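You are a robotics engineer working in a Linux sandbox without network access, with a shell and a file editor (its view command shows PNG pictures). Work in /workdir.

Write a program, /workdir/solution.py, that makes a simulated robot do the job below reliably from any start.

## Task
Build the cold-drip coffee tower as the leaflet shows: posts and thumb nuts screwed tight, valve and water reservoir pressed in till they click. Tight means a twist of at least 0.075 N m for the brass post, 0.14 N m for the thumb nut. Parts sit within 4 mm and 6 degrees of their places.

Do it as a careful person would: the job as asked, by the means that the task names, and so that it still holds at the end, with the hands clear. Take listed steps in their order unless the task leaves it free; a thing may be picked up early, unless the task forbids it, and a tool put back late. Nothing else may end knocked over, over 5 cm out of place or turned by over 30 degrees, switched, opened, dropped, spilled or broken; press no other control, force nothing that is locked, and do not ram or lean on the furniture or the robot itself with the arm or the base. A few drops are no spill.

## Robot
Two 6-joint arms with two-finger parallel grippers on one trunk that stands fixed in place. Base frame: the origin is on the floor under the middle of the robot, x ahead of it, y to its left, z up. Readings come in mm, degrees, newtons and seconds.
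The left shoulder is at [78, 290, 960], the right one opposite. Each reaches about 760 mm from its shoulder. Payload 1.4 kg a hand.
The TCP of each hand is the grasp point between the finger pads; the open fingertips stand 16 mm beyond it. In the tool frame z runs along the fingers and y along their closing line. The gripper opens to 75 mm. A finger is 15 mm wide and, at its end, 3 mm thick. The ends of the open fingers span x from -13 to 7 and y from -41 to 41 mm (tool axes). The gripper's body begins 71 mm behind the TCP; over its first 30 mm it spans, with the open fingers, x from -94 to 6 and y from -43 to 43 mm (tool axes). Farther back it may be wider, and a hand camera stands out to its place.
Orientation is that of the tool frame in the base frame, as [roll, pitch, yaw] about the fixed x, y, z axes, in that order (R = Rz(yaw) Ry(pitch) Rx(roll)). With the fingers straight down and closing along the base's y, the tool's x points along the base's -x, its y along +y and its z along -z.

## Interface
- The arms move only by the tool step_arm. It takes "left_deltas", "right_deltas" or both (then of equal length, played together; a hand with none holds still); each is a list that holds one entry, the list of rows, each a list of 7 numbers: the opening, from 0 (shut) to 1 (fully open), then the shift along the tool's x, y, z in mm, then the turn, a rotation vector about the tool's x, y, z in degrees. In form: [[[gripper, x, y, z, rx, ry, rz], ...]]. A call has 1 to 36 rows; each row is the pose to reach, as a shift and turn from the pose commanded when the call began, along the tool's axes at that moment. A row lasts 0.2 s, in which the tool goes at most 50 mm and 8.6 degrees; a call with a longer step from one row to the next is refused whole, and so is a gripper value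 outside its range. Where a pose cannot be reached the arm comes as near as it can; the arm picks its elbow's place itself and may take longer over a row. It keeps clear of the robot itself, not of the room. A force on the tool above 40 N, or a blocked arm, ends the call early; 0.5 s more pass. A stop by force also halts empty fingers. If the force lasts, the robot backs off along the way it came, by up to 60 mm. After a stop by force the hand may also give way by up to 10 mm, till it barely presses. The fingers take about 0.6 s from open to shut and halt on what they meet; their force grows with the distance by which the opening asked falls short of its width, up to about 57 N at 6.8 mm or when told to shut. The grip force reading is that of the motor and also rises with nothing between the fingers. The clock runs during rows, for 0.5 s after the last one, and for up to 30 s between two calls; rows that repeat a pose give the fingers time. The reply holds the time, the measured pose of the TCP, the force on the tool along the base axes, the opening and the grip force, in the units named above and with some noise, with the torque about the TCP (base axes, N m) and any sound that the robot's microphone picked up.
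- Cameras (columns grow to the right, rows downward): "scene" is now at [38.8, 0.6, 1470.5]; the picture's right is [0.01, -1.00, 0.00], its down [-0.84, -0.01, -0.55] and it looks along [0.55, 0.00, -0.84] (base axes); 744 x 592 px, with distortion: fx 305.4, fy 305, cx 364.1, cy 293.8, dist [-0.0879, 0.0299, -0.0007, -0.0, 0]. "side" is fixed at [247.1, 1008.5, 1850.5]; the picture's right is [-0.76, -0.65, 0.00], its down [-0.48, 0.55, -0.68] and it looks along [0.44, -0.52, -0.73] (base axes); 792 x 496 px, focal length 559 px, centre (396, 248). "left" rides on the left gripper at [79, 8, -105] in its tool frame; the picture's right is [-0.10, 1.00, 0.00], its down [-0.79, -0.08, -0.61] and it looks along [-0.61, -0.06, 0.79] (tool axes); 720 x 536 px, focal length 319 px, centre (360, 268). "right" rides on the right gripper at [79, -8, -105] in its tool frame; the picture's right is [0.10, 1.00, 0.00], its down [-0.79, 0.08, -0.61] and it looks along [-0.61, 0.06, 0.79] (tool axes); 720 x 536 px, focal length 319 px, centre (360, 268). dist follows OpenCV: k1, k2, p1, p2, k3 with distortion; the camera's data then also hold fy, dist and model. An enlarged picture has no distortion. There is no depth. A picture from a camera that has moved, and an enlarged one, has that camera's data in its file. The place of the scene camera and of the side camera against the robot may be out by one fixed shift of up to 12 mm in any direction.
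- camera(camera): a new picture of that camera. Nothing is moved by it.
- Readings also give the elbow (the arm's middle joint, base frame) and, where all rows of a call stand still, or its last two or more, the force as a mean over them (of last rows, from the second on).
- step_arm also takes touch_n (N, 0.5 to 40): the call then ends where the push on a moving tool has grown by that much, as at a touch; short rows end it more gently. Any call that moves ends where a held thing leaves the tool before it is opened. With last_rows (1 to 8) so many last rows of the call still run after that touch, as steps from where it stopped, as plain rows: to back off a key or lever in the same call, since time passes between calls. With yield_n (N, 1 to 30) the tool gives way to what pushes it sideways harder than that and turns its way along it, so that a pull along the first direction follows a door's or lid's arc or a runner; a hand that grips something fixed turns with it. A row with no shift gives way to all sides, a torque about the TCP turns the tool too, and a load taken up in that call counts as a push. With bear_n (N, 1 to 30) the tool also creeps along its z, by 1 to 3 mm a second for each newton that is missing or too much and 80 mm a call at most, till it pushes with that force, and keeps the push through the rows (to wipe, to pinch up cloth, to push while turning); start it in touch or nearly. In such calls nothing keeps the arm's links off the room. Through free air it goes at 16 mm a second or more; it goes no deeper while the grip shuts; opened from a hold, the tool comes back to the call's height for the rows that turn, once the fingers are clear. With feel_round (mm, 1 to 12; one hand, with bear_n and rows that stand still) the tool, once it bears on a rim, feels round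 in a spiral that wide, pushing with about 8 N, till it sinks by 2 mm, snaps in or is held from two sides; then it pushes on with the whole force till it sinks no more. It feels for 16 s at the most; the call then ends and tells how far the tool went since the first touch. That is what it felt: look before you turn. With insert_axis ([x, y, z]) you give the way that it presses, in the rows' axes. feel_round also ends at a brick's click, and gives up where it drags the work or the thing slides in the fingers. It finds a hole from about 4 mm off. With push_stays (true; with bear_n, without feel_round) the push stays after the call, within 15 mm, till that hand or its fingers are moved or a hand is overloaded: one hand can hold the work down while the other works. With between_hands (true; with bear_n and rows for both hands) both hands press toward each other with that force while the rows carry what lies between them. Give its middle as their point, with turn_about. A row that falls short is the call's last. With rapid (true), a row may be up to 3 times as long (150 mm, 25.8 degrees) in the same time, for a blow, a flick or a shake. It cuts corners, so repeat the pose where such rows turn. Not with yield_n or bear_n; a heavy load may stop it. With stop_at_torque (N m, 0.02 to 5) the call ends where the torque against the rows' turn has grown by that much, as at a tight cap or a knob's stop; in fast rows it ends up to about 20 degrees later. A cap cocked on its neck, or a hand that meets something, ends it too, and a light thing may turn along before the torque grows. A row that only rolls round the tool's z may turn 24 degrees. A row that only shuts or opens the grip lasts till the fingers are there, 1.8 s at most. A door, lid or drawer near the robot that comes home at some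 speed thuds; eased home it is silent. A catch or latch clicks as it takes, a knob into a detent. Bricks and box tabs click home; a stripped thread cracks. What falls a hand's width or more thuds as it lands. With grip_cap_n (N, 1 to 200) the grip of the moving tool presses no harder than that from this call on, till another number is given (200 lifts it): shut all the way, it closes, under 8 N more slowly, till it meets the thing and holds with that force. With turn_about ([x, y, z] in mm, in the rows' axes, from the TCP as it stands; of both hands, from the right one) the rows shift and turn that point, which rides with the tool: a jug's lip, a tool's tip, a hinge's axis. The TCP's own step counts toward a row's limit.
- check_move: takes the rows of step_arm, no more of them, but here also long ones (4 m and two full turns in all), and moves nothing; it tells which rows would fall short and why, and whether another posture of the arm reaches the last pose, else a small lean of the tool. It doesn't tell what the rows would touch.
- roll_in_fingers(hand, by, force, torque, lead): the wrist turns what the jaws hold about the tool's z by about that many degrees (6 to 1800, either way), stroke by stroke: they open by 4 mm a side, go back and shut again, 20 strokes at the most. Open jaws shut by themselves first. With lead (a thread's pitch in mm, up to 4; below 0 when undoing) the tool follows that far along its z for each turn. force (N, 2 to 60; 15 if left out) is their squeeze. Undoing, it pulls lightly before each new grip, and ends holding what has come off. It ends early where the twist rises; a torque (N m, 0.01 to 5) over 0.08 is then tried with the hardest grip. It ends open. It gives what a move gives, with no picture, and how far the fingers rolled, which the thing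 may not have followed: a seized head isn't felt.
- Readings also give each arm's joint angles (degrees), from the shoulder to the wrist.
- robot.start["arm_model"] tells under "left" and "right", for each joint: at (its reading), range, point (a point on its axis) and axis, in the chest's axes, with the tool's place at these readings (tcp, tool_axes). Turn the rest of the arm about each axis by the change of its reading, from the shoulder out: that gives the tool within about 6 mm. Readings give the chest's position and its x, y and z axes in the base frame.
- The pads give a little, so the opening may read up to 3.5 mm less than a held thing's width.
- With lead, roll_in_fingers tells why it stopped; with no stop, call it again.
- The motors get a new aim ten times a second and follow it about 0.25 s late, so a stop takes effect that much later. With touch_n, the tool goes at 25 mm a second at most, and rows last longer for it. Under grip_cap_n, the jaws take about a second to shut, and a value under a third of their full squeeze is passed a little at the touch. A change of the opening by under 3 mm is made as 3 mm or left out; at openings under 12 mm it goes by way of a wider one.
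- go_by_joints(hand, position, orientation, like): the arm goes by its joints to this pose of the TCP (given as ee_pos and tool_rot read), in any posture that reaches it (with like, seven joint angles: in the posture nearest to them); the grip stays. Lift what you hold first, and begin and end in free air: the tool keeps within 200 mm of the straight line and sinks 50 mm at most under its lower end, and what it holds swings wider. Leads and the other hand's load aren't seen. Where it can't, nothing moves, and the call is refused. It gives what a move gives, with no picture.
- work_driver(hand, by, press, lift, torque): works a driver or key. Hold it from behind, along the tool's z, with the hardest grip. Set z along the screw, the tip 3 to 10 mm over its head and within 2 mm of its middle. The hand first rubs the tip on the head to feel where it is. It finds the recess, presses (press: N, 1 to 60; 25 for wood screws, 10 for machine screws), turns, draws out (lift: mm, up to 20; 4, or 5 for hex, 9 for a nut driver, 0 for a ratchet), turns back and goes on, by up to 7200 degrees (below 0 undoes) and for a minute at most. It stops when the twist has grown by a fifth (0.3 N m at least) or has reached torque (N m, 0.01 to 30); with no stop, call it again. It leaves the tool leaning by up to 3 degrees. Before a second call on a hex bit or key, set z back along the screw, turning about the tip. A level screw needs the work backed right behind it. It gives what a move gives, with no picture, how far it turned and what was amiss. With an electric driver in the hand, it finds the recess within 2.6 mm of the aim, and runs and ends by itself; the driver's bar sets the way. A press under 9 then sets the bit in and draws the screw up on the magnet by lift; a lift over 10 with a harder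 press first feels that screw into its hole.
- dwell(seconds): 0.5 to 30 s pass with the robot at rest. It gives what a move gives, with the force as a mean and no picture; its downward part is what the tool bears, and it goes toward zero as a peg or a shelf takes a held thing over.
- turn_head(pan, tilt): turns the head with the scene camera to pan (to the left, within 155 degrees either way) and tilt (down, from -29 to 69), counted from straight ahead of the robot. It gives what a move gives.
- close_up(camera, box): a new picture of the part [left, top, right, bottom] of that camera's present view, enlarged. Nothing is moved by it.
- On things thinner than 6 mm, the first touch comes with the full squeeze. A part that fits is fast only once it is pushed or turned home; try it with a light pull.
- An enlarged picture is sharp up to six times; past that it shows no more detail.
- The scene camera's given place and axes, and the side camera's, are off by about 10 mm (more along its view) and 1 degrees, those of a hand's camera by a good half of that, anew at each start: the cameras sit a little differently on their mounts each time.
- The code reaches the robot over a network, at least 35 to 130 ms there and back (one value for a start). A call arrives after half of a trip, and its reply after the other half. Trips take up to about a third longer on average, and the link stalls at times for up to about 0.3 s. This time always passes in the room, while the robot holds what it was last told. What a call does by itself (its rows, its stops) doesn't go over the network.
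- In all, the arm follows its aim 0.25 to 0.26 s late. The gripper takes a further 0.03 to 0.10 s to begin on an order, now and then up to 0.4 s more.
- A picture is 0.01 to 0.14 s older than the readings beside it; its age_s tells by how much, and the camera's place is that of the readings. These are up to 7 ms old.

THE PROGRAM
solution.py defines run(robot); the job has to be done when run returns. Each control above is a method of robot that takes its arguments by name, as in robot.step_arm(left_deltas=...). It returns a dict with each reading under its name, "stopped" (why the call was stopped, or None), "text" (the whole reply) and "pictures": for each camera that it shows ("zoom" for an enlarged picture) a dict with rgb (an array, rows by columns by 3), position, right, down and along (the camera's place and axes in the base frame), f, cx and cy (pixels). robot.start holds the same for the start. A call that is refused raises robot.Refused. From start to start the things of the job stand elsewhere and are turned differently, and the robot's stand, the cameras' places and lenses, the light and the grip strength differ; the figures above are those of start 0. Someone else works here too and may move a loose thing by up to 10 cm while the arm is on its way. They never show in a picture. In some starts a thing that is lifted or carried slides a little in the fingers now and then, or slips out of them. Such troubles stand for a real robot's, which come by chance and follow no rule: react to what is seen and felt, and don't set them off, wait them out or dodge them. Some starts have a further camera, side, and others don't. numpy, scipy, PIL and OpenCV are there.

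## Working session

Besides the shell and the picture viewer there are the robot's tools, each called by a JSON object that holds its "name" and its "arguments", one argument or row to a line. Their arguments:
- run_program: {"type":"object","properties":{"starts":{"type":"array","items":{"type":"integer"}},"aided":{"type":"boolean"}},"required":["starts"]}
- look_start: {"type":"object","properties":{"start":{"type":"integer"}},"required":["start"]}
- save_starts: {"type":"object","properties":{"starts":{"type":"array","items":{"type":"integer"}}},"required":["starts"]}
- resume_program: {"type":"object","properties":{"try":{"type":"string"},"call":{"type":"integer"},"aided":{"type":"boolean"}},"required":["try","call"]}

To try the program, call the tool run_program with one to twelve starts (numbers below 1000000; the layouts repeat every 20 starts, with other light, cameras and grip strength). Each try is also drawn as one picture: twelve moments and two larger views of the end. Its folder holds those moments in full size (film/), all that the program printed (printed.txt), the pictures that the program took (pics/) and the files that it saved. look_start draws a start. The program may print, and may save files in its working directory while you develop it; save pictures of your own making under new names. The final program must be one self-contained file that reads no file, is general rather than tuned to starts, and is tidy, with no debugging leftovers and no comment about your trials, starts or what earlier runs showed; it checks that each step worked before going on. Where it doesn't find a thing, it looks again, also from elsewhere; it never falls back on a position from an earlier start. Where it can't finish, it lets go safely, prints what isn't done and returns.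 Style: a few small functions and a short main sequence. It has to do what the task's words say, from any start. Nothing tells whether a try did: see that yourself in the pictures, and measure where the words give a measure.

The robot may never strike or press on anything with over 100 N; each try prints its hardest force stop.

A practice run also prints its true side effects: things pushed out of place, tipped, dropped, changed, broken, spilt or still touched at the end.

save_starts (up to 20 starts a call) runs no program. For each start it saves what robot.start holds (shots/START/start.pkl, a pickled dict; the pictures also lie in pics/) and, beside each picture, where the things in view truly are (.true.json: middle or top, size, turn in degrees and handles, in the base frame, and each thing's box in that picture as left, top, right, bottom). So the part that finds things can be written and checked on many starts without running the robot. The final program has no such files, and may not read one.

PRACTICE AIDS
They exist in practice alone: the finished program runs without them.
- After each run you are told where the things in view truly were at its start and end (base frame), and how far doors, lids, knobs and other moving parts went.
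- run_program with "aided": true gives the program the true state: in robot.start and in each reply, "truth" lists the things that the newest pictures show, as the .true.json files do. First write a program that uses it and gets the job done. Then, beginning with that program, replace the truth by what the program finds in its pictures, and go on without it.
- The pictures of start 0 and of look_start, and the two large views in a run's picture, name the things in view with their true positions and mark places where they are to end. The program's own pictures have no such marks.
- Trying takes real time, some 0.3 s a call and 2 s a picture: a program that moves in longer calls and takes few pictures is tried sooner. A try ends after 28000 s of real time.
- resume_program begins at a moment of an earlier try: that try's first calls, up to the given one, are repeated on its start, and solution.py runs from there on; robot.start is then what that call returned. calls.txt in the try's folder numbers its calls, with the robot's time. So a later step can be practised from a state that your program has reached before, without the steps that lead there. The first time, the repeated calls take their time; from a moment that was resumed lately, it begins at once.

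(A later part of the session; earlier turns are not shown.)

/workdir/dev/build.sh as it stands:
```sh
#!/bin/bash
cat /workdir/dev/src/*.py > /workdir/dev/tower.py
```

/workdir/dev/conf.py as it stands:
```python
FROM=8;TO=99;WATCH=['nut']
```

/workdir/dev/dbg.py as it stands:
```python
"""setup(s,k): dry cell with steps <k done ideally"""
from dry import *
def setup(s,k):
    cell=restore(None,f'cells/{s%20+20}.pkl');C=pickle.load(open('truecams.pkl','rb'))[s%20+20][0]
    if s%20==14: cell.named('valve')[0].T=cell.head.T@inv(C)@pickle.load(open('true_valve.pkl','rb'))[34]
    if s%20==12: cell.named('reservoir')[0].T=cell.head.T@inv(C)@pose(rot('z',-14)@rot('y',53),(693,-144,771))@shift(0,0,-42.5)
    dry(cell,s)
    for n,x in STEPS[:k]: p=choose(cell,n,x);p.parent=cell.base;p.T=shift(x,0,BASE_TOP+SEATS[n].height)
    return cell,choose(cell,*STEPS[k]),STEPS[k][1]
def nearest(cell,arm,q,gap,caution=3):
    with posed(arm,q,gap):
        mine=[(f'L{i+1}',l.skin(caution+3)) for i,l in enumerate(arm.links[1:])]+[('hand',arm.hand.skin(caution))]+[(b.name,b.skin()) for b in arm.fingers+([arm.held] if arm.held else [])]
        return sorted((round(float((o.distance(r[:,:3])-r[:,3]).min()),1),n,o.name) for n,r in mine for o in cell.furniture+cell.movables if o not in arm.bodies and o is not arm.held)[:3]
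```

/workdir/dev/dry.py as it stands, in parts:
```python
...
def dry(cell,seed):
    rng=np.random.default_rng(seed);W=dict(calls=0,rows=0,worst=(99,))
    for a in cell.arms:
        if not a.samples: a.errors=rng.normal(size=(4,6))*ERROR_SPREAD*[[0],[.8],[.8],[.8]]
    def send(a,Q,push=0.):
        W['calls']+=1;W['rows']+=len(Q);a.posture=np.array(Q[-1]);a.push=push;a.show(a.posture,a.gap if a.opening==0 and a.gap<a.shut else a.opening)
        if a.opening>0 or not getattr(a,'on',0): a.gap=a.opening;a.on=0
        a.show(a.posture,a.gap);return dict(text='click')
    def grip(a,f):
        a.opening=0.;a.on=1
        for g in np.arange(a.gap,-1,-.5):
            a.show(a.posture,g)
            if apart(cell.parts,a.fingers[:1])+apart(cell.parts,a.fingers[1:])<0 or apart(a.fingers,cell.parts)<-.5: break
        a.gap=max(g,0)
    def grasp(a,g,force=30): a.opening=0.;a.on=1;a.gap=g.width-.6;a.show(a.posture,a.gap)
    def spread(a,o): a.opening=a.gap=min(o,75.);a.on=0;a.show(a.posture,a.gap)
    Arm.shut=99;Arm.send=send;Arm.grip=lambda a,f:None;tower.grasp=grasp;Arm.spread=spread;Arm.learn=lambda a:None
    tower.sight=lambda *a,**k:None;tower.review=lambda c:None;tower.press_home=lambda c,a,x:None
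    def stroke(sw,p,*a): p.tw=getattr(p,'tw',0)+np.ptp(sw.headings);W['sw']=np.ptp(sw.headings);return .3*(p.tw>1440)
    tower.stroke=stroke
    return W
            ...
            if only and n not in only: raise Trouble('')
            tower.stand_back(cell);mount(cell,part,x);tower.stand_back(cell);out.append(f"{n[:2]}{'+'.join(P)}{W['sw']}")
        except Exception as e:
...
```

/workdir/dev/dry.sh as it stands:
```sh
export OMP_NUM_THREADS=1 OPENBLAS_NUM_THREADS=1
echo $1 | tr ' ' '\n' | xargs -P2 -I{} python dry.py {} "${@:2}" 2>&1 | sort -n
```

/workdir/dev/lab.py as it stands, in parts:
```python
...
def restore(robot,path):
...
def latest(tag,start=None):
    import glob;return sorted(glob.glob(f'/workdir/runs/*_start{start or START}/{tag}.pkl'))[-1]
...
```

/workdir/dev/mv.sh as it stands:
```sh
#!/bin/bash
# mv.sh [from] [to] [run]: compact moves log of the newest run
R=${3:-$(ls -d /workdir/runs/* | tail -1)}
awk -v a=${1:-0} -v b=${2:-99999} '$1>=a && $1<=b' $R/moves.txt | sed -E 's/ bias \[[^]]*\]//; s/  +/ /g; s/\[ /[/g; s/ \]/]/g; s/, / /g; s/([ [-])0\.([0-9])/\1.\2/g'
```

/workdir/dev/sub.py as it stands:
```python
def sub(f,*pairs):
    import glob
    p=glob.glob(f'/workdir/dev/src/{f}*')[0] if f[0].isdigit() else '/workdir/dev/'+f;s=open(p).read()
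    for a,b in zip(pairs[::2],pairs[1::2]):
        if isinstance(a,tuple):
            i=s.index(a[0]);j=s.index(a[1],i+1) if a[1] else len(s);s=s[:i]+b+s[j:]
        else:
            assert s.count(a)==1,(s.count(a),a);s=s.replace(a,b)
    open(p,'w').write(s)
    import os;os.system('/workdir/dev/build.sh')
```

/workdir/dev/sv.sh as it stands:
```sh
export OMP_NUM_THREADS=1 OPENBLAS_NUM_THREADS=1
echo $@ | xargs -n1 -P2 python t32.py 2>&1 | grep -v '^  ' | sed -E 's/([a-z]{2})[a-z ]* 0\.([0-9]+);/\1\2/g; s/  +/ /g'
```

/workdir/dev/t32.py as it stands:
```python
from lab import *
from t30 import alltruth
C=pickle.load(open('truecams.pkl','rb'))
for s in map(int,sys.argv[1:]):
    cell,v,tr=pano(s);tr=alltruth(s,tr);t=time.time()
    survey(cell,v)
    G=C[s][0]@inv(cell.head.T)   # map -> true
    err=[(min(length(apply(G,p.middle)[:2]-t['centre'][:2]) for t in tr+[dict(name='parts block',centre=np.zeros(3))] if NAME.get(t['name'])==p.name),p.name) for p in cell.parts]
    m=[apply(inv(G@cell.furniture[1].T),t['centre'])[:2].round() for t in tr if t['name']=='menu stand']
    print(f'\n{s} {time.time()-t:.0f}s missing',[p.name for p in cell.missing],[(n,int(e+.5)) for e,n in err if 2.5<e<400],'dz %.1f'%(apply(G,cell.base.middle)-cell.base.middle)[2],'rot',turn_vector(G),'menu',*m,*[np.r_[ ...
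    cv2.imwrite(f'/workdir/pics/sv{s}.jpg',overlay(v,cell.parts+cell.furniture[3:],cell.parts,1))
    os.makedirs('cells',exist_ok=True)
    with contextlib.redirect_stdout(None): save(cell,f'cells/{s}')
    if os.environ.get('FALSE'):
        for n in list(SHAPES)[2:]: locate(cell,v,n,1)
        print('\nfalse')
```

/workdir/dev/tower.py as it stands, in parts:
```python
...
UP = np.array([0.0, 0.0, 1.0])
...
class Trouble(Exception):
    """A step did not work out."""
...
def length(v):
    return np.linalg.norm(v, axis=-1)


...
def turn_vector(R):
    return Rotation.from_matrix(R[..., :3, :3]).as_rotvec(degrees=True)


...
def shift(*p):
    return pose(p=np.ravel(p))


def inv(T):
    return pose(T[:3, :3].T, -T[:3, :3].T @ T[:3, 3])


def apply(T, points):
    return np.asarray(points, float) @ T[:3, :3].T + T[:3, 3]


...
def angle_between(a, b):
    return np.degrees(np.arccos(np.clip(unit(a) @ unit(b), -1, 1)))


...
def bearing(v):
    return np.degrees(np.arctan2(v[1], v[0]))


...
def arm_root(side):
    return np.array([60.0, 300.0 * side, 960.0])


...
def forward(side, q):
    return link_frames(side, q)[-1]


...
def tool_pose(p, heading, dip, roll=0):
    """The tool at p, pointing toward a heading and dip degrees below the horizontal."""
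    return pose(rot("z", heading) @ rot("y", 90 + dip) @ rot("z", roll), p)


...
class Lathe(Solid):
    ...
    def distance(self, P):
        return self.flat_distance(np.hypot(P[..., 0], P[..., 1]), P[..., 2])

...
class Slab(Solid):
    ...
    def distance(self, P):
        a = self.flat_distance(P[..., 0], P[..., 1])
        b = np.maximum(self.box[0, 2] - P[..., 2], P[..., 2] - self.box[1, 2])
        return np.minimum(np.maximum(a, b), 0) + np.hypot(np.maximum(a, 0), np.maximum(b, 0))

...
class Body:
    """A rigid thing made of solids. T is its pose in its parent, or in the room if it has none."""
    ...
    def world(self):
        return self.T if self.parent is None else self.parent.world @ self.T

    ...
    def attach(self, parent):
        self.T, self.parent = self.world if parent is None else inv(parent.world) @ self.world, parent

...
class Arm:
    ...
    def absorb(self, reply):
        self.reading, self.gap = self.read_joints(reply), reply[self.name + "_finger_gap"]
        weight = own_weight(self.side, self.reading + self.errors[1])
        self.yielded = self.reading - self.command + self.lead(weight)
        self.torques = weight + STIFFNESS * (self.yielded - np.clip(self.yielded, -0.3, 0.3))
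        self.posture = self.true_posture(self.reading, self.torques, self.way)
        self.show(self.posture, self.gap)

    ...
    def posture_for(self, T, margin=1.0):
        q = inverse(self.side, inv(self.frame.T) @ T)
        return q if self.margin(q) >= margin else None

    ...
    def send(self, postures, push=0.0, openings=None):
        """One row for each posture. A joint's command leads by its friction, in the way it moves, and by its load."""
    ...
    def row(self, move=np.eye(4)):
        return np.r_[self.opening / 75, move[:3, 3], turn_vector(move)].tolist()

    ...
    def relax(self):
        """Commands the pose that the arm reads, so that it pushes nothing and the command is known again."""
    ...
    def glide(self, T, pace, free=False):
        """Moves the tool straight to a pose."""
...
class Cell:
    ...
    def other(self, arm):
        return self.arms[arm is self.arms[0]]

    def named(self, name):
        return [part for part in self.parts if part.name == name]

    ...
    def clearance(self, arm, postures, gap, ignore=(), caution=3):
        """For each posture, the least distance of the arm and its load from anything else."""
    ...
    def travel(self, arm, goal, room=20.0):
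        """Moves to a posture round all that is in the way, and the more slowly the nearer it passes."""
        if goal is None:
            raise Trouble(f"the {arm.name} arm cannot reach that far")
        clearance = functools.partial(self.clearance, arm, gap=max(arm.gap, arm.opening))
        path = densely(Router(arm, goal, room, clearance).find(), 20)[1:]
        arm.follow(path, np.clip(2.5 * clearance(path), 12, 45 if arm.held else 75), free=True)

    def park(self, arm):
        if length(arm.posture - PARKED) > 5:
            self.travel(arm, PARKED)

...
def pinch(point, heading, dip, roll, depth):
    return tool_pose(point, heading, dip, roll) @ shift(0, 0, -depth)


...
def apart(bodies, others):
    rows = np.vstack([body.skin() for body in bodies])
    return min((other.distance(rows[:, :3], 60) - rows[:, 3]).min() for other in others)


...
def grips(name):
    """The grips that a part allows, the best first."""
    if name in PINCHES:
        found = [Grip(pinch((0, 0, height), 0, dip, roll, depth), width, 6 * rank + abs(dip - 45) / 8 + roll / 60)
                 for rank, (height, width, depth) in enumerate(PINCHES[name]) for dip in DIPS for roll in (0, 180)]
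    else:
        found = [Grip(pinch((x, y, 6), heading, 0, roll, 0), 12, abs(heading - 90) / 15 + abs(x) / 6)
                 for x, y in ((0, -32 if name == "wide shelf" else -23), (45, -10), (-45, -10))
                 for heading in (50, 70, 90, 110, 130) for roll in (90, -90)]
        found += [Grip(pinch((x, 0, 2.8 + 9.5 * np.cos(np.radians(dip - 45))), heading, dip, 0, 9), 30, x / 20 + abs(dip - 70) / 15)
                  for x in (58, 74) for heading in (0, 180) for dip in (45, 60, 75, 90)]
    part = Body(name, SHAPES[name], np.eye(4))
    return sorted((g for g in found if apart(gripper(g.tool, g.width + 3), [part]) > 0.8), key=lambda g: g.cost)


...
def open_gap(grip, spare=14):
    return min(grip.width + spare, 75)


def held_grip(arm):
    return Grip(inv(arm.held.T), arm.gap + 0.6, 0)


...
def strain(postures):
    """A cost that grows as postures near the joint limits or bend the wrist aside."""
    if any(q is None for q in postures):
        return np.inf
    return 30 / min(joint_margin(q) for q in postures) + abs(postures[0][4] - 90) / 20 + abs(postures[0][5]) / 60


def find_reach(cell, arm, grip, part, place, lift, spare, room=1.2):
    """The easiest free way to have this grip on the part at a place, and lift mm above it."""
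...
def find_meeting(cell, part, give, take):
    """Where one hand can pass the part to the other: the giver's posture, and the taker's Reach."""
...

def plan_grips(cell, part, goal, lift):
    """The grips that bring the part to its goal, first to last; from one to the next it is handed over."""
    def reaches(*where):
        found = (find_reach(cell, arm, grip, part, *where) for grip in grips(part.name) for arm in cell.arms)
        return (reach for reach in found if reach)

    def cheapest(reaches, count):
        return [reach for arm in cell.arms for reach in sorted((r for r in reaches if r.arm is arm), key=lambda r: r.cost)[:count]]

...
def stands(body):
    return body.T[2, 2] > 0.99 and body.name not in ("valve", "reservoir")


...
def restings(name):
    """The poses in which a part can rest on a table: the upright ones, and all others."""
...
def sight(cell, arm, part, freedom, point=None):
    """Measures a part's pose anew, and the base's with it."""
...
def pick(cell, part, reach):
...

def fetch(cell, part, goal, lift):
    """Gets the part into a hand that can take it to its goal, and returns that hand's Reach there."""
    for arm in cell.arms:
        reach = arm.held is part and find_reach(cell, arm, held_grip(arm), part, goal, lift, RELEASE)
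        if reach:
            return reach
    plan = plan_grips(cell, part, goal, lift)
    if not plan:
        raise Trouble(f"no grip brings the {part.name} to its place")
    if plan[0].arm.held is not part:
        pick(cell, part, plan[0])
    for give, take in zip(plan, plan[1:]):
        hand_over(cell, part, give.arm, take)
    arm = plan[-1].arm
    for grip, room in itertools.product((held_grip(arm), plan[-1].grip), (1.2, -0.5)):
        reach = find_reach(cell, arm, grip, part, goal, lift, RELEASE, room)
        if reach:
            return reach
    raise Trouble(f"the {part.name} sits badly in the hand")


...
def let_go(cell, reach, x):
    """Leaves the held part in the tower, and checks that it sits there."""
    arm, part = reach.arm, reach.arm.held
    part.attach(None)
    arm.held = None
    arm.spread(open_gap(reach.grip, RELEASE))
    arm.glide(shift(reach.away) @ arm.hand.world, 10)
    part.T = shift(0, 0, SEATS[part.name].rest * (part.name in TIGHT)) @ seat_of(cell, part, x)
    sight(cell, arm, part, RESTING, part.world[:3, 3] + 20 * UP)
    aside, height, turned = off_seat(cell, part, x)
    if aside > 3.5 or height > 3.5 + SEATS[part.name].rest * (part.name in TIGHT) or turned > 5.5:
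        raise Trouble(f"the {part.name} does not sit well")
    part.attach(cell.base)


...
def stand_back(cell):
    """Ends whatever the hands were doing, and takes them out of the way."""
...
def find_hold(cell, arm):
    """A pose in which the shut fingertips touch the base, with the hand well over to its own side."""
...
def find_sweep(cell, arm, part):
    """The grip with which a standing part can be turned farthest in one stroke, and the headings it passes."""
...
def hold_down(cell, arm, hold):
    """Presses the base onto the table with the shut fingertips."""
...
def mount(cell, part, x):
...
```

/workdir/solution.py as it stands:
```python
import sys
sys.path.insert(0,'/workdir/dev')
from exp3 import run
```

View /workdir/pics/a.jpg

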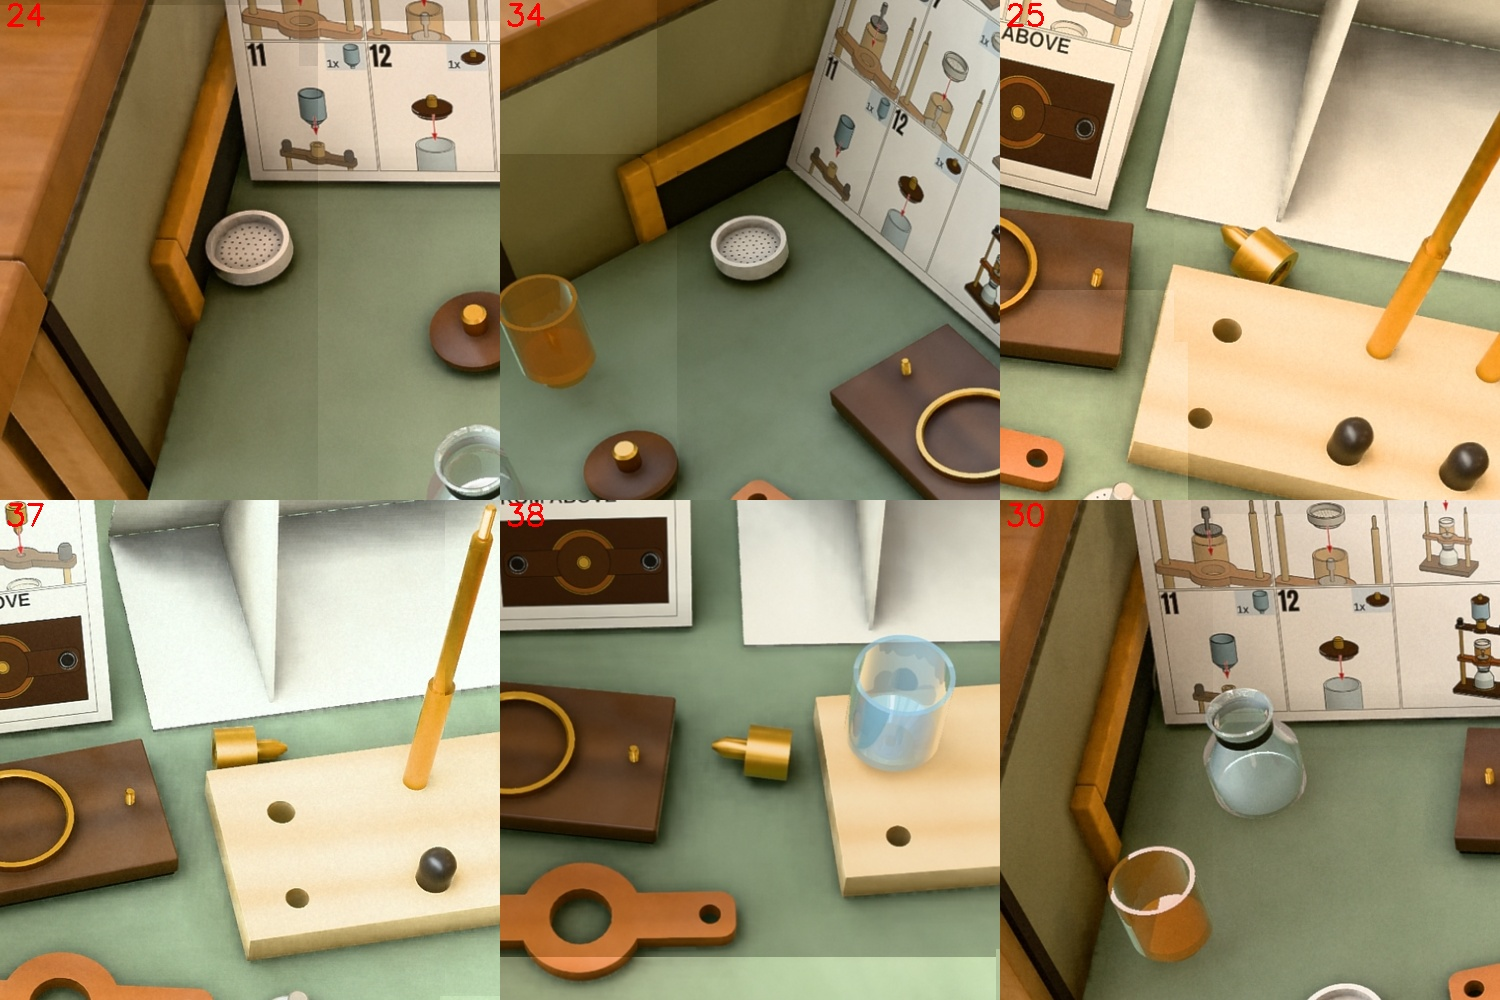

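```bash
cd /workdir/dev && python - <<'EOF'
from sub import sub
sub('50',('def plan_grips(','\n\n\n\n' if 0 else None),'''def reaches(cell, part, place, lift, spare):
    found = (find_reach(cell, arm, grip, part, place, lift, spare) for grip in grips(part.name) for arm in cell.arms)
    return (reach for reach in found if reach)


def plan_grips(cell, part, goal, lift):
    """The grip that brings the part to its goal, or else two, with a hand-over between them; None if there are none."""
    starts = [Reach(0, arm, held_grip(arm), None, None) for arm in cell.arms if arm.held is part]
    ends, direct, best = [], [], (np.inf, None)
    for end in reaches(cell, part, goal, lift, RELEASE):
        ends.append(end)
        start = not starts and find_reach(cell, end.arm, end.grip, part, part.world, PICK_LIFT, 14)
        direct += [start._replace(cost=start.cost + end.cost)] if start else []
        if direct and min(map(first, direct)) < end.grip.cost + 5:
            break
    if direct:
        return [min(direct, key=first)]
    starts = starts or list(reaches(cell, part, part.world, PICK_LIFT, 14))
    pairs = sorted(((a.cost + b.cost, [a, b]) for a, b in itertools.product(starts, ends) if a.arm is not b.arm), key=first)
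    for count, (cost, pair) in enumerate(pairs):
        if cost + 12 > best[0] or count > (40 if best[1] else 150):
            break
        meeting = find_meeting(cell, part, *pair)
        best = min(best, (cost + meeting[1].cost, pair), key=first) if meeting else best
    return best[1]


''','''    part = Body(name, SHAPES[name], np.eye(4))
    return sorted((g''','''    if name == "valve":  # by its two faces, when it lies crosswise
        found += [Grip(pinch((12, 0, 35), heading, 0, roll, 11) @ shift(x, 0, 0), 26, 40 + abs(heading - 180) / 10)
                  for heading in range(90, 271, 15) for roll in (90, -90) for x in (0, -4)]
    part = Body(name, SHAPES[name], np.eye(4))
    return sorted((g''')
sub('70','''def fetch(cell, part, goal, lift):''','''def release(reach):
    arm = reach.arm
    arm.held.attach(None)
    arm.held = None
    arm.spread(open_gap(reach.grip, RELEASE))
    arm.glide(shift(reach.away) @ arm.hand.world, 10)


def put_down(cell, arm):
    """Lays the held part on a free spot of the table that both hands reach."""
    part, others = arm.held, [other for other in cell.parts if other is not arm.held] + cell.furniture[2:]
    sight(cell, arm, part, HELD)
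    upright, lying = restings(part.name)
    poses = upright * (part.name not in (*CLICKS, "post")) + sorted(lying, key=lambda T: abs(T[2, 2]) - abs(T[0, 2]))
    spots = apply(cell.furniture[1].T, [(x, y, 0) for x in range(70, 300, 20) for y in range(-70, -500 - x, -20)])
    costs = length(spots[:, :2] - (400, 0)) - 5 * np.min([other.distance(spots + 10 * UP, 110) for other in others], 0)
    for T, spot in itertools.product(poses, spots[np.argsort(costs)[:40:4]]):
        reach = find_reach(cell, arm, held_grip(arm), part, shift(spot) @ T, PICK_LIFT, RELEASE)
        if reach and apart([Body("", part.solids, shift(spot) @ T)], others) > 15:
            cell.travel(arm, arm.posture_for(shift(0, 0, PICK_LIFT) @ reach.tool))
            sight(cell, arm, part, HELD)
            arm.glide(shift(0, 0, -2) @ reach.tool, 6)
            return release(reach)
    raise Trouble(f"there is no place to put the {part.name} down")


def drag_out(cell, part):
    """Slides a flat part toward the free middle of the table, with the shut fingertips on it."""
    touch = apply(part.world, part.solids[0].loops[0][-1, 1] * UP)
    others = [other for other in cell.parts if other is not part] + cell.furniture[2:]
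    moves = [move for move in arc(0, 0, 60) @ np.eye(3)[:2] if apart([Body("", part.solids, shift(move) @ part.T)], others) > 25]
    move, choices = min(moves, key=lambda move: length((touch + move)[:2]), default=np.zeros(3)), []
    for arm, heading, dip, roll in itertools.product(cell.arms, range(-45, 46, 15), (36, 42, 50, 60), (0, 90, -90)):
        T = tool_pose(touch, bearing(touch - arm_root(arm.side)) + heading, dip, roll) @ shift(-FINGERTIP)
        way = [arm.posture_for(shift(step) @ T, 2.5) for step in (40 * UP, 0 * UP, move, move + 40 * UP)]
        choices.append((strain(way) - dip / 10, arm, T, way))
    for cost, arm, T, way in sorted(choices, key=first):
        if cost < np.inf and cell.clearance(arm, way, 0, [part], 6).min() > 2:
            arm.spread(0)
            cell.travel(arm, way[0])
            sight(cell, arm, part, NUDGED)
            for step in (-4 * UP, move - 4 * UP, move + 40 * UP):
                arm.glide(shift(step) @ T, 6)
            part.T = shift(move) @ part.T
            return


def bring_nearer(cell, part):
    """Moves a part that lies or is held badly to a better place."""
    starts = [] if part.parent else list(reaches(cell, part, part.world, PICK_LIFT, 14))
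    if starts:
        pick(cell, part, min(starts, key=first))
    if part.parent:
        put_down(cell, next(arm for arm in cell.arms if arm.held is part))
    elif part.name in ("spreader", "cover") and stands(part):
        drag_out(cell, part)


def fetch(cell, part, goal, lift):''','''        raise Trouble(f"no grip brings the {part.name} to its place")
''','''        bring_nearer(cell, part)
        raise Trouble(f"no grip brought the {part.name} from where it lay to its place")
''','''    part.attach(None)
    arm.held = None
    arm.spread(open_gap(reach.grip, RELEASE))
    arm.glide(shift(reach.away) @ arm.hand.world, 10)
    part.T = shift(0''','''    release(reach)
    part.T = shift(0''')
sub('dry.py',"tower.stand_back(cell);mount(cell,part,x);tower.stand_back(cell);","""
            for again in (1,1,0):
                try: tower.stand_back(cell);mount(cell,part,x);break
                except Trouble as e:
                    if not(again and 'no grip' in str(e)): raise
            tower.stand_back(cell);""".lstrip(),"if not a.samples:","if not a.samples and seed<1000:")
EOF
cat > t42.py <<'EOF'
from dbg import *
cell,p,x=setup(31,1);p=[q for q in cell.named('post') if q.parent][0]
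print(cell.base.world[:3,3],bearing(cell.base.world[:,0]),p.middle)
for h in cell.arms:
    hold=find_hold(cell,h);print(h.name,hold is not None and (apply(inv(cell.base.world),hold[:3,3]),bearing(hold[:,2])))
    s=find_sweep(cell,cell.other(h),p);print('  free sweep',s.score,s.headings[:1],s.headings[-1:])
EOF
export OMP_NUM_THREADS=1 OPENBLAS_NUM_THREADS=1; python t42.py; cp -r cells cells_old; (time bash sv.sh 24 29 32 34) 2>&1 | cut -c1-200
```

```text
[557.56 300.71 739.96] -76.63230095367881 [540.26 373.67 871.97]
left (array([-64.08, -40.43,  33.52]), np.float64(-29.999999999999996))
  free sweep 0 [] []
right False
  free sweep 142.125 [84] [-66]
ba73 bl75 wi91 na87 po87 po87 fl67 ch78 fi7 sp78 nu61 nu61 va6 re69 co82 
24 72s missing [] [] dz -1.3 rot [-0.08 0.03 1.06] menu [ 500. -213. 2.] [ 496. -667. -179.]
ba71 bl68 wi91 na91 po86 po86 fl7 ch79 fi74 sp85 nu61 nu6 va6 re59 co84 
29 83s missing [] [('valve', 3)] dz -1.3 rot [-0.06 0.05 0.9 ] menu [ 95. 217.] [ 510. -214. -1.] [ 494. -667. 180.]
ba74 bl84 wi91 na89 po83 po82 fl66 ch82 fi78 sp9 nu64 nu63 va77 re65 co81 
32 86s missing [] [] dz -0.9 rot [-0.05 0.03 -0.58] menu [ 95. 216.] [ 511. -216. -2.] [ 495. -668. 180.]
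ba54 bl81 wi78 na8 po84 po84 fl65 ch69 fi75 sp8 nu6 nu57 va52 re78 co86 
34 89s missing [] [('valve', 171)] dz -0.7 rot [-0.06 0.11 0.35] menu [ 500. -213. -0.] [ 495. -668. -180.]

real	2m54.074s
user	5m30.149s
sys	0m1.079s
```

```bash
cd /workdir/dev && python - <<'EOF'
from sub import sub
sub('80','''    for x, y, heading, dip in itertools.product((-58, -35, 0, 35, 58), (-34, 34), range(-90, 91, 15), (35, 42, 55, 70)):
        T = tool_pose(apply(cell.base.world, (x, y, BASE_TOP)), heading, dip) @ shift(-FINGERTIP)
''','''    spots = apply(cell.base.world, list(itertools.product((-84, -58, -35, 0, 35, 58, 84), (-35, 35), [BASE_TOP])))
    for spot, heading, (dip, roll) in itertools.product(spots, range(-90, 91, 15), POKES):
        T = tool_pose(spot, heading, dip, roll) @ shift(-FINGERTIP)
''','choices.append((strain(postures) - arm.side','choices.append((strain(postures) + abs(roll) / 15 - arm.side')
sub('70','for arm, heading, dip, roll in itertools.product(cell.arms, range(-45, 46, 15), (36, 42, 50, 60), (0, 90, -90)):','for arm, heading, (dip, roll) in itertools.product(cell.arms, range(-45, 46, 15), POKES):')
sub('50','PICK_LIFT, RELEASE = 35, 8\n','POKES = [(70, 0), (55, 0), (42, 0), (35, 0), (36, 90), (36, -90)]  # dip and roll of shut fingers that press on something\nPICK_LIFT, RELEASE = 35, 8\n')
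EOF
(nohup bash dry.sh "24 25 29 30 31 32 34 35 36 37 38" > dry30.txt 2>&1 &) ; echo "FROM=9;TO=99;WATCH=[]" > conf.py
```

```text
(no output)
```

{"name": "resume_program", "arguments": {
  "try": "024_start28",
  "call": 1007,
  "aided": true
}}

```text
start 28: the program ran to its end; ended at 1894 s after 180 calls; force stops 0; side effects: dt base on the floor; dt post0 on the floor; dt nut0 on the floor; dt post1 on the floor; dt nut1 on the floor; dt shelf low on the floor; picture: runs/025_start28/film.png
truly, at the start (base frame, mm): drip tower base middle [566.0, 102.0, 755.0], turned -104.0 degrees; wide-holed shelf middle [460.0, 118.0, 746.0], turned -100.0 degrees; narrow-holed shelf middle [350.0, 137.0, 746.0], turned -115.0 degrees; coffee flask middle [393.0, 375.0, 777.0], turned 171.0 degrees; amber brewing chamber middle [492.0, 393.0, 773.0], turned -18.0 degrees; steel filter middle [308.0, -5.0, 759.0], turned -142.0 degrees; drip spreader middle [444.0, 277.0, 749.0], turned 124.0 degrees; reservoir cover middle [616.0, 304.0, 754.0], turned -133.0 degrees; brass post middle [558.0, -206.0, 876.0], turned -96.0 degrees; thumb nut middle [484.0, -189.0, 776.0], turned -96.0 degrees; brass post middle [552.0, -270.0, 876.0], turned -96.0 degrees; thumb nut middle [478.0, -253.0, 776.0], turned -96.0 degrees; drip valve middle [384.0, -34.0, 756.0], turned 104.0 degrees; water reservoir middle [372.0, 18.0, 769.0], turned -103.0 degrees; parts block middle [525.0, -182.0, 757.0], turned -96.0 degrees; leaflet middle [703.0, -242.0, 873.0], turned 80.0 degrees
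truly, at the end (base frame, mm): drip tower base middle [-28.0, -446.0, 50.0], turned 175.0 degrees; wide-holed shelf middle [-44.0, -618.0, 36.0], turned 175.0 degrees; narrow-holed shelf middle [-47.0, -660.0, 33.0], turned 175.0 degrees; coffee flask middle [132.0, -1197.0, 37.0], turned 76.0 degrees; amber brewing chamber middle [-344.0, -87.0, 26.0], turned 34.0 degrees; drip spreader middle [-9301.0, -5217.0, -60005.0], turned -102.0 degrees; reservoir cover middle [616.0, 304.0, 754.0], turned -133.0 degrees; brass post middle [37.0, -569.0, 40.0], turned 171.0 degrees; thumb nut middle [26.0, -685.0, 30.0], turned 175.0 degrees; brass post middle [-113.0, -555.0, 40.0], turned 171.0 degrees; thumb nut middle [-124.0, -671.0, 30.0], turned 174.0 degrees; drip valve middle [-48.0, -668.0, 32.0], turned 177.0 degrees; water reservoir middle [372.0, 18.0, 769.0], turned -103.0 degrees; menu stand middle [459.0, 696.0, 1006.0], turned -108.0 degrees
== step9: call 1007 t=1467.9 wall=1120
    nut [-75.2  -0.2 989. ] 0    nut [ 74.2  -0.  989. ] 0 base ([566.0, 101.0, 755.0], -104.0)
== step10: call 1109 t=1728.2 wall=1864
[1148] heard snap
[1156] STOPPED stopped in row 4 (right hand): the arm was blocked; the commanded pose is now the measured one
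Trying the valve again: the right arm was stopped: stopped in row 4 (right hand): the arm was blocked; the commanded pose is now the measured one.
[1160] STOPPED stopped in row 22 (right hand): the held thing left the tool; the commanded pose is now the measured one
[1160] heard crash, thud, thud, thud, thud
[1161] heard thud, thud, thud, thud
Trying the valve again: the right arm was stopped: stopped in row 22 (right hand): the held thing left the tool; the commanded pose is now the measured one.
valve 0.47; base 0.44; block 0.92; Trying the valve again: the left arm cannot reach that far.
valve 0.46; base 0.43; Trying the valve again: the left arm cannot reach that far.
valve 0.47; base 0.44; Trying the valve again: the left arm cannot reach that far.
valve 0.47; base 0.45; Trying the valve again: the left arm cannot reach that far.
Stopping, as the valve could not be mounted. Not done: valve, reservoir, cover.
```

```bash
cd /workdir/dev; cat dry30.txt; R=/workdir/runs/025_start28; grep twist $R/moves.txt | awk '{printf "%s ", $4; w=$5} END{print w}' | sed 's/0\.//g'; grep '##' $R/moves.txt | grep -v twist | awk '$1>1052' | cut -c1-100 | head -5; bash mv.sh 1080 1082 | cut -c1-30;  bash mv.sh 1135 1158 | sed -E "s/\['[^]]*\]//; s/\| base[^|]*//" | cut -c1-170
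```

```text
24 60s poR[no room for the left arm @[screw, take_hold, travel, __init__]] poR144 flR wiRL chR fiR sp++[no grip brought the spreader @[set_in, fetch]] naRL nuR102 nuR132 vaR reR coR
25 87s poL126 poR114 flL wiLR chL fiL spL naRL nuL126 nuR108 va++[no grip brought the valve fr @[set_in, fetch]] reL coLR
29 88s poR108 poR114 flR wiRL chR fiR sp+R naRL nu+L102 nuR120 vaR reR coLR
30 88s poR84 poR120 fl+R wiRL ch+R fiR spR naRL nuR84 nuR114 vaRL[the hands cannot meet at the @[set_in, fetch, hand_over]] reR coR
31 43s poL150 poL60 flL wiLR chL fiL spL naLR nuL138 nuL78 vaL reL coL
32 70s poR126 poR102 flL wiLR chL fiL spL naLR nu+L114 nuR102 vaL reR coLR
34 76s poL114 poL114 flL wiLR chL fiL sp+L naRL nuL90 nuL102 vaL reL coLR
35 150s poR114 poR108 flL wiRL chL fiL spLR naRL nu+L108 nuR102 va++[no grip brought the valve fr @[set_in, fetch]] reR coLR
36 66s poR108 poR120 flL wiLR chL fiL spL naRL nuL114 nuR114 vaR reL coLR
37 74s poR114 poR132 flR wiRL chR fiL spL naRL nuR120 nuR120 vaRL reR coR
38 79s poR150 poR126 flL wiLR chR fiL spL naLR nuL138 nuR126 vaLR reL coL
07 23 11 10 03 -03 -01 09 01 -14 08 01 -01 04 06 05 09 -07 -05 28 44 114
1108 ## nut aside 0.1 height -1.2 turned 0.0
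1109 ## STEP 10 valve
1117 ## PLAN valve 0.3s [('right', 9, 32, 40, 20)]
1138 ## valve aside 0.7 height 26.8 turned 0.2
1142 ## valve aside 1.5 height 15.2 turned 0.5
1080 1571.4 r 26 p [543.9 15.4
1080 ## twist .07 114 21.8
1081 1578.8 r 31 p [544.4 15.8
1081 ## twist .23 114 21.8
1082 1586.3 r 31 p [543.8 15.4
1082 ## twist .11 114 21.8
1136 LOOK .73  left [.16 -.24 .2] .13 right [.18 .18 -.75] .21 | valve 265,0.88 [.12 .06 -.22] [-.13 -.14 .33]
1137 1770.6 r 4 p [566.1 90.8 1021.4] lag [.16 .68 -.95 -.1 .3 -.37] +++-+- gap 30.7 30.3 F [-.2 .1 -.4] [.0 .02 -.02]
1138 1772.0 r 4 p [566.3 90.9 1021.6] lag [.14 .75 -.58 -.46 .23 -.39] +++-+- gap 30.7 30.0 F [.4 -.1 -.1] [-.01 .02 .01]
1138 ## valve aside .7 height 26.8 turned .2
1139 1774.2 r 8 p [566.9 91.8 1009.8] lag [.07 .59 -.15 -.59 .03 -.4] +++-+- gap 30.7 29.8 F [-.6 -.8 2.0] [-.07 .11 .03]
1142 LOOK .74  left [-.15 -.08 0.] .01 right [.06 -.13 .23] .51 | valve 212,0.86 [-.07 .07 .02] [-.04 -.26 .11]
1142 ## valve aside 1.5 height 15.2 turned .5
1143 1777.4 r 6 p [568.3 91.5 1009.8] lag [.06 1.29 .08 -.32 -.29 -.52] +++-+- gap 30.7 30.2 F [-2.9 -2.9 4.4] [-.08 .16 .01]
1146 LOOK .73  left [-.29 .07 -.48] .11 right [-.17 .01 .09] .08 | valve 206,0.88 [.21 -.26 -.55] [.09 .64 -.26]
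1147 1780.2 r 1 p [567.9 91.7 1009.9] lag [.01 1.28 .08 -.32 -.3 -.12] +++-+- gap 30.4 50.2 F [-3.09 -2.15 3.57] [-.08 .18 .01]
1148 1781.6 r 4 p [566.9 91. 995.4] lag [-.43 4.14 2.33 8.94 -.17 .35] -++--+ gap 30.7 50.0 F [-2.7 -1.7 10.4] [-.19 .12 .02]
1151 LOOK .75  left [.14 -.29 .33] .08 right [-.61 -.02 -.02] .15 | valve 88,0.94 [-.71 .04 .26] [.16 -.44 -.44]
1151 ## valve aside .7 height 1.2 turned .3
1152 1784.3 r 4 p [566.6 91.7 997.4] lag [-.46 6.68 4.34 16.35 .33 .32] -++-++ gap 30.7 50.9 F [-1.8 -1.1 15.9] [-.02 -.01 .0]
1155 LOOK .75  left [-.07 -.11 -.14] .07 right [-.37 -.68 -2.01] .18 | valve 88,0.94 [-0. -.03 -.01] [.05 .04 -.13]
1155 ## valve aside .7 height 1.2 turned .5
1157 ## TROUBLE the right arm was stopped: stopped in row 4 (right hand): the arm was blocked; the commanded pose is now the measured one 
1158 1791.4 l 11 p [202.8 550.6 1298.9] lag [1.6 -2.04 3.27 -1.04 1.52 .7] ---+++ gap 74.9 .1 F [-.5 .4 -1.7] [.04 -.02 -.01]
```

```bash
cd /workdir/dev
cat > exp4.py <<'EOF'
from lab import *
@guarded
def run(robot):
    cell=restore(robot,latest('step0'))
    def show(a,tag,r):
        E=inv(forward(a.side,a.reading))@forward(a.side,a.command)
        print(tag,'lag',(a.command-a.reading)[1:4].round(1),'err %.0fmm %.0fdeg'%(length(E[:3,3]),length(turn_vector(E))),'F',np.round(r[a.name+'_wrist_force']),'p',a.hand.world[:3,3].round(),'dip %.0f'%(angle_between(a.hand.world[:3,2],UP)-90))
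    for a,pk in zip(cell.arms,([(55,0)],[(36,90),(36,-90)])):
        tower.POKES=pk;hold=find_hold(cell,a);hold_down(cell,a,hold);q=a.posture_for(hold)
        try:
            for p in np.arange(14,33,2.): r=a.send([q]*3,p);show(a,p,r)
        except Trouble: show(a,'after',cell.robot.last)
        a.send([q]*8);a.glide(shift(0,0,8)@hold,6);a.glide(hold,4)
        try: r=a.send([q]*8,32);show(a,'fast',r)
        except Trouble: pass
        a.send([q]*8);a.glide(shift(0,0,8)@hold,6);a.glide(hold,4)
        try:
            a.send([q]*6,12)
            for _ in range(2):
                r=robot.step_arm(**{a.name+'_deltas':[[a.row()]*15]},bear_n=28,push_stays=True,insert_axis=(-forward(a.side,a.command)[2,:3]).tolist());a.absorb(r);show(a,'bear',r)
            print(r['text'].splitlines()[-1][:300])
        except Exception as e: print(e)
        a.relax();show(a,'relaxed',cell.robot.last);a.glide(shift(0,0,40)@hold,6);cell.park(a)
EOF
sed -i 's/exp3/exp4/' /workdir/solution.py
```

```text
(no output)
```

{"name": "resume_program", "arguments": {
  "try": "023_start21",
  "call": 48
}}

```text
start 21: the program ran to its end; ended at 198 s after 60 calls; force stops 0; side effects: none; picture: runs/026_start21/film.png
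truly, at the start (base frame, mm): drip tower base middle [531.0, 13.0, 755.0], turned -94.0 degrees; wide-holed shelf middle [425.0, 25.0, 746.0], turned -93.0 degrees; narrow-holed shelf middle [312.0, 40.0, 746.0], turned -107.0 degrees; coffee flask middle [484.0, 310.0, 777.0], turned 1.0 degrees; amber brewing chamber middle [358.0, 214.0, 773.0], turned 158.0 degrees; steel filter middle [270.0, -121.0, 759.0], turned 68.0 degrees; drip spreader middle [548.0, 205.0, 749.0], turned 18.0 degrees; reservoir cover middle [345.0, 306.0, 754.0], turned -22.0 degrees; brass post middle [529.0, -246.0, 876.0], turned -96.0 degrees; thumb nut middle [455.0, -228.0, 776.0], turned -96.0 degrees; brass post middle [522.0, -310.0, 876.0], turned -96.0 degrees; thumb nut middle [448.0, -293.0, 776.0], turned -96.0 degrees; drip valve middle [342.0, -115.0, 756.0], turned -46.0 degrees; water reservoir middle [528.0, -155.0, 792.0], turned -96.0 degrees; parts block middle [496.0, -222.0, 757.0], turned -96.0 degrees
truly, at the end (base frame, mm): drip tower base middle [537.0, 14.0, 755.0], turned -92.0 degrees; wide-holed shelf middle [425.0, 25.0, 746.0], turned -93.0 degrees; narrow-holed shelf middle [312.0, 40.0, 746.0], turned -107.0 degrees; coffee flask middle [484.0, 310.0, 777.0], turned 1.0 degrees; amber brewing chamber middle [358.0, 214.0, 773.0], turned 158.0 degrees; steel filter middle [270.0, -121.0, 759.0], turned 68.0 degrees; drip spreader middle [548.0, 205.0, 749.0], turned 18.0 degrees; reservoir cover middle [345.0, 306.0, 754.0], turned -22.0 degrees; brass post middle [528.0, -246.0, 876.0], turned -96.0 degrees; thumb nut middle [455.0, -228.0, 776.0], turned -96.0 degrees; brass post middle [521.0, -310.0, 876.0], turned -96.0 degrees; thumb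 nut middle [448.0, -292.0, 776.0], turned -96.0 degrees; drip valve middle [342.0, -115.0, 756.0], turned -46.0 degrees; water reservoir middle [528.0, -155.0, 792.0], turned -96.0 degrees; menu stand middle [380.0, 611.0, 1006.0], turned -104.0 degrees
truly, parts that move: till key seven slides from 0 (shut) to 4 (open) mm: -0 at the start, -0 to -0 on the way, -0 at the end
14.0 lag [5.2 3.1 7.4] err 94mm 16deg F [ 0.  0. 16.] p [501.  95. 776.] dip 55
16.0 lag [5.9 3.7 8.5] err 108mm 18deg F [ 0.  1. 18.] p [501.  95. 777.] dip 55
18.0 lag [6.5 3.9 9.6] err 118mm 21deg F [-0.  0. 20.] p [502.  95. 777.] dip 55
20.0 lag [ 7.1  4.2 10.6] err 128mm 22deg F [ 0. -1. 20.] p [500.  96. 776.] dip 55
22.0 lag [ 7.8  4.6 10.8] err 136mm 24deg F [ 0.  1. 23.] p [500.  96. 776.] dip 55
24.0 lag [ 7.9  5.1 11.5] err 143mm 25deg F [ 0.  0. 24.] p [501.  95. 778.] dip 55
26.0 lag [ 8.7  5.3 13. ] err 155mm 27deg F [-0.  1. 25.] p [499.  96. 773.] dip 55
28.0 lag [ 8.7  5.9 14.7] err 166mm 30deg F [ 4. -1. 25.] p [499.  95. 774.] dip 55
30.0 lag [ 9.2  5.8 15.4] err 171mm 31deg F [ 3. -1. 26.] p [499.  95. 774.] dip 55
32.0 lag [ 9.8  6.2 16.4] err 181mm 33deg F [ 1. -0. 28.] p [500.  96. 774.] dip 55
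fast lag [10.9  6.9 16.5] err 195mm 35deg F [ 3. -2. 30.] p [498.  94. 774.] dip 55
bear lag [4.  2.9 6.3] err 79mm 13deg F [-8.  6. 28.] p [501.  95. 773.] dip 54
bear lag [3.8 3.1 6. ] err 78mm 13deg F [-8.  6. 29.] p [501.  95. 772.] dip 55
head pan, tilt: [0.4, 59.0]
relaxed lag [ 0.7  0.4 -0.5] err 8mm 1deg F [-1. -0.  4.] p [500.  94. 776.] dip 55
14.0 lag [ 4.3  3.2 17.4] err 136mm 26deg F [ 4.  2. 12.] p [475. -83. 770.] dip 36
16.0 lag [ 5.   3.7 20.5] err 159mm 30deg F [ 4.  3. 14.] p [475. -82. 770.] dip 36
18.0 lag [ 5.7  4.2 23.1] err 178mm 34deg F [ 3.  3. 14.] p [475. -82. 769.] dip 36
20.0 lag [ 6.6  4.7 25.4] err 199mm 38deg F [ 3.  3. 17.] p [476. -81. 771.] dip 36
[92] STOPPED stopped in row 3 (right hand): the arm was blocked (hand on something outside); the commanded pose is now the measured one
after lag [-0.   0.3  0. ] err 3mm 0deg F [2. 1. 0.] p [475. -84. 771.] dip 34
[97] STOPPED stopped in row 8 (right hand): the arm was blocked (hand on something outside); the commanded pose is now the measured one
bear lag [ 3.7  1.2 15.2] err 105mm 21deg F [-16.  -5.  29.] p [463. -82. 759.] dip 37
bear lag [ 3.5  1.2 15.6] err 105mm 21deg F [-16.  -5.  28.] p [464. -82. 759.] dip 37
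stops so far: 2
relaxed lag [ 0.7 -0.1  0.7] err 8mm 1deg F [-2. -0.  2.] p [464. -82. 762.] dip 37
```

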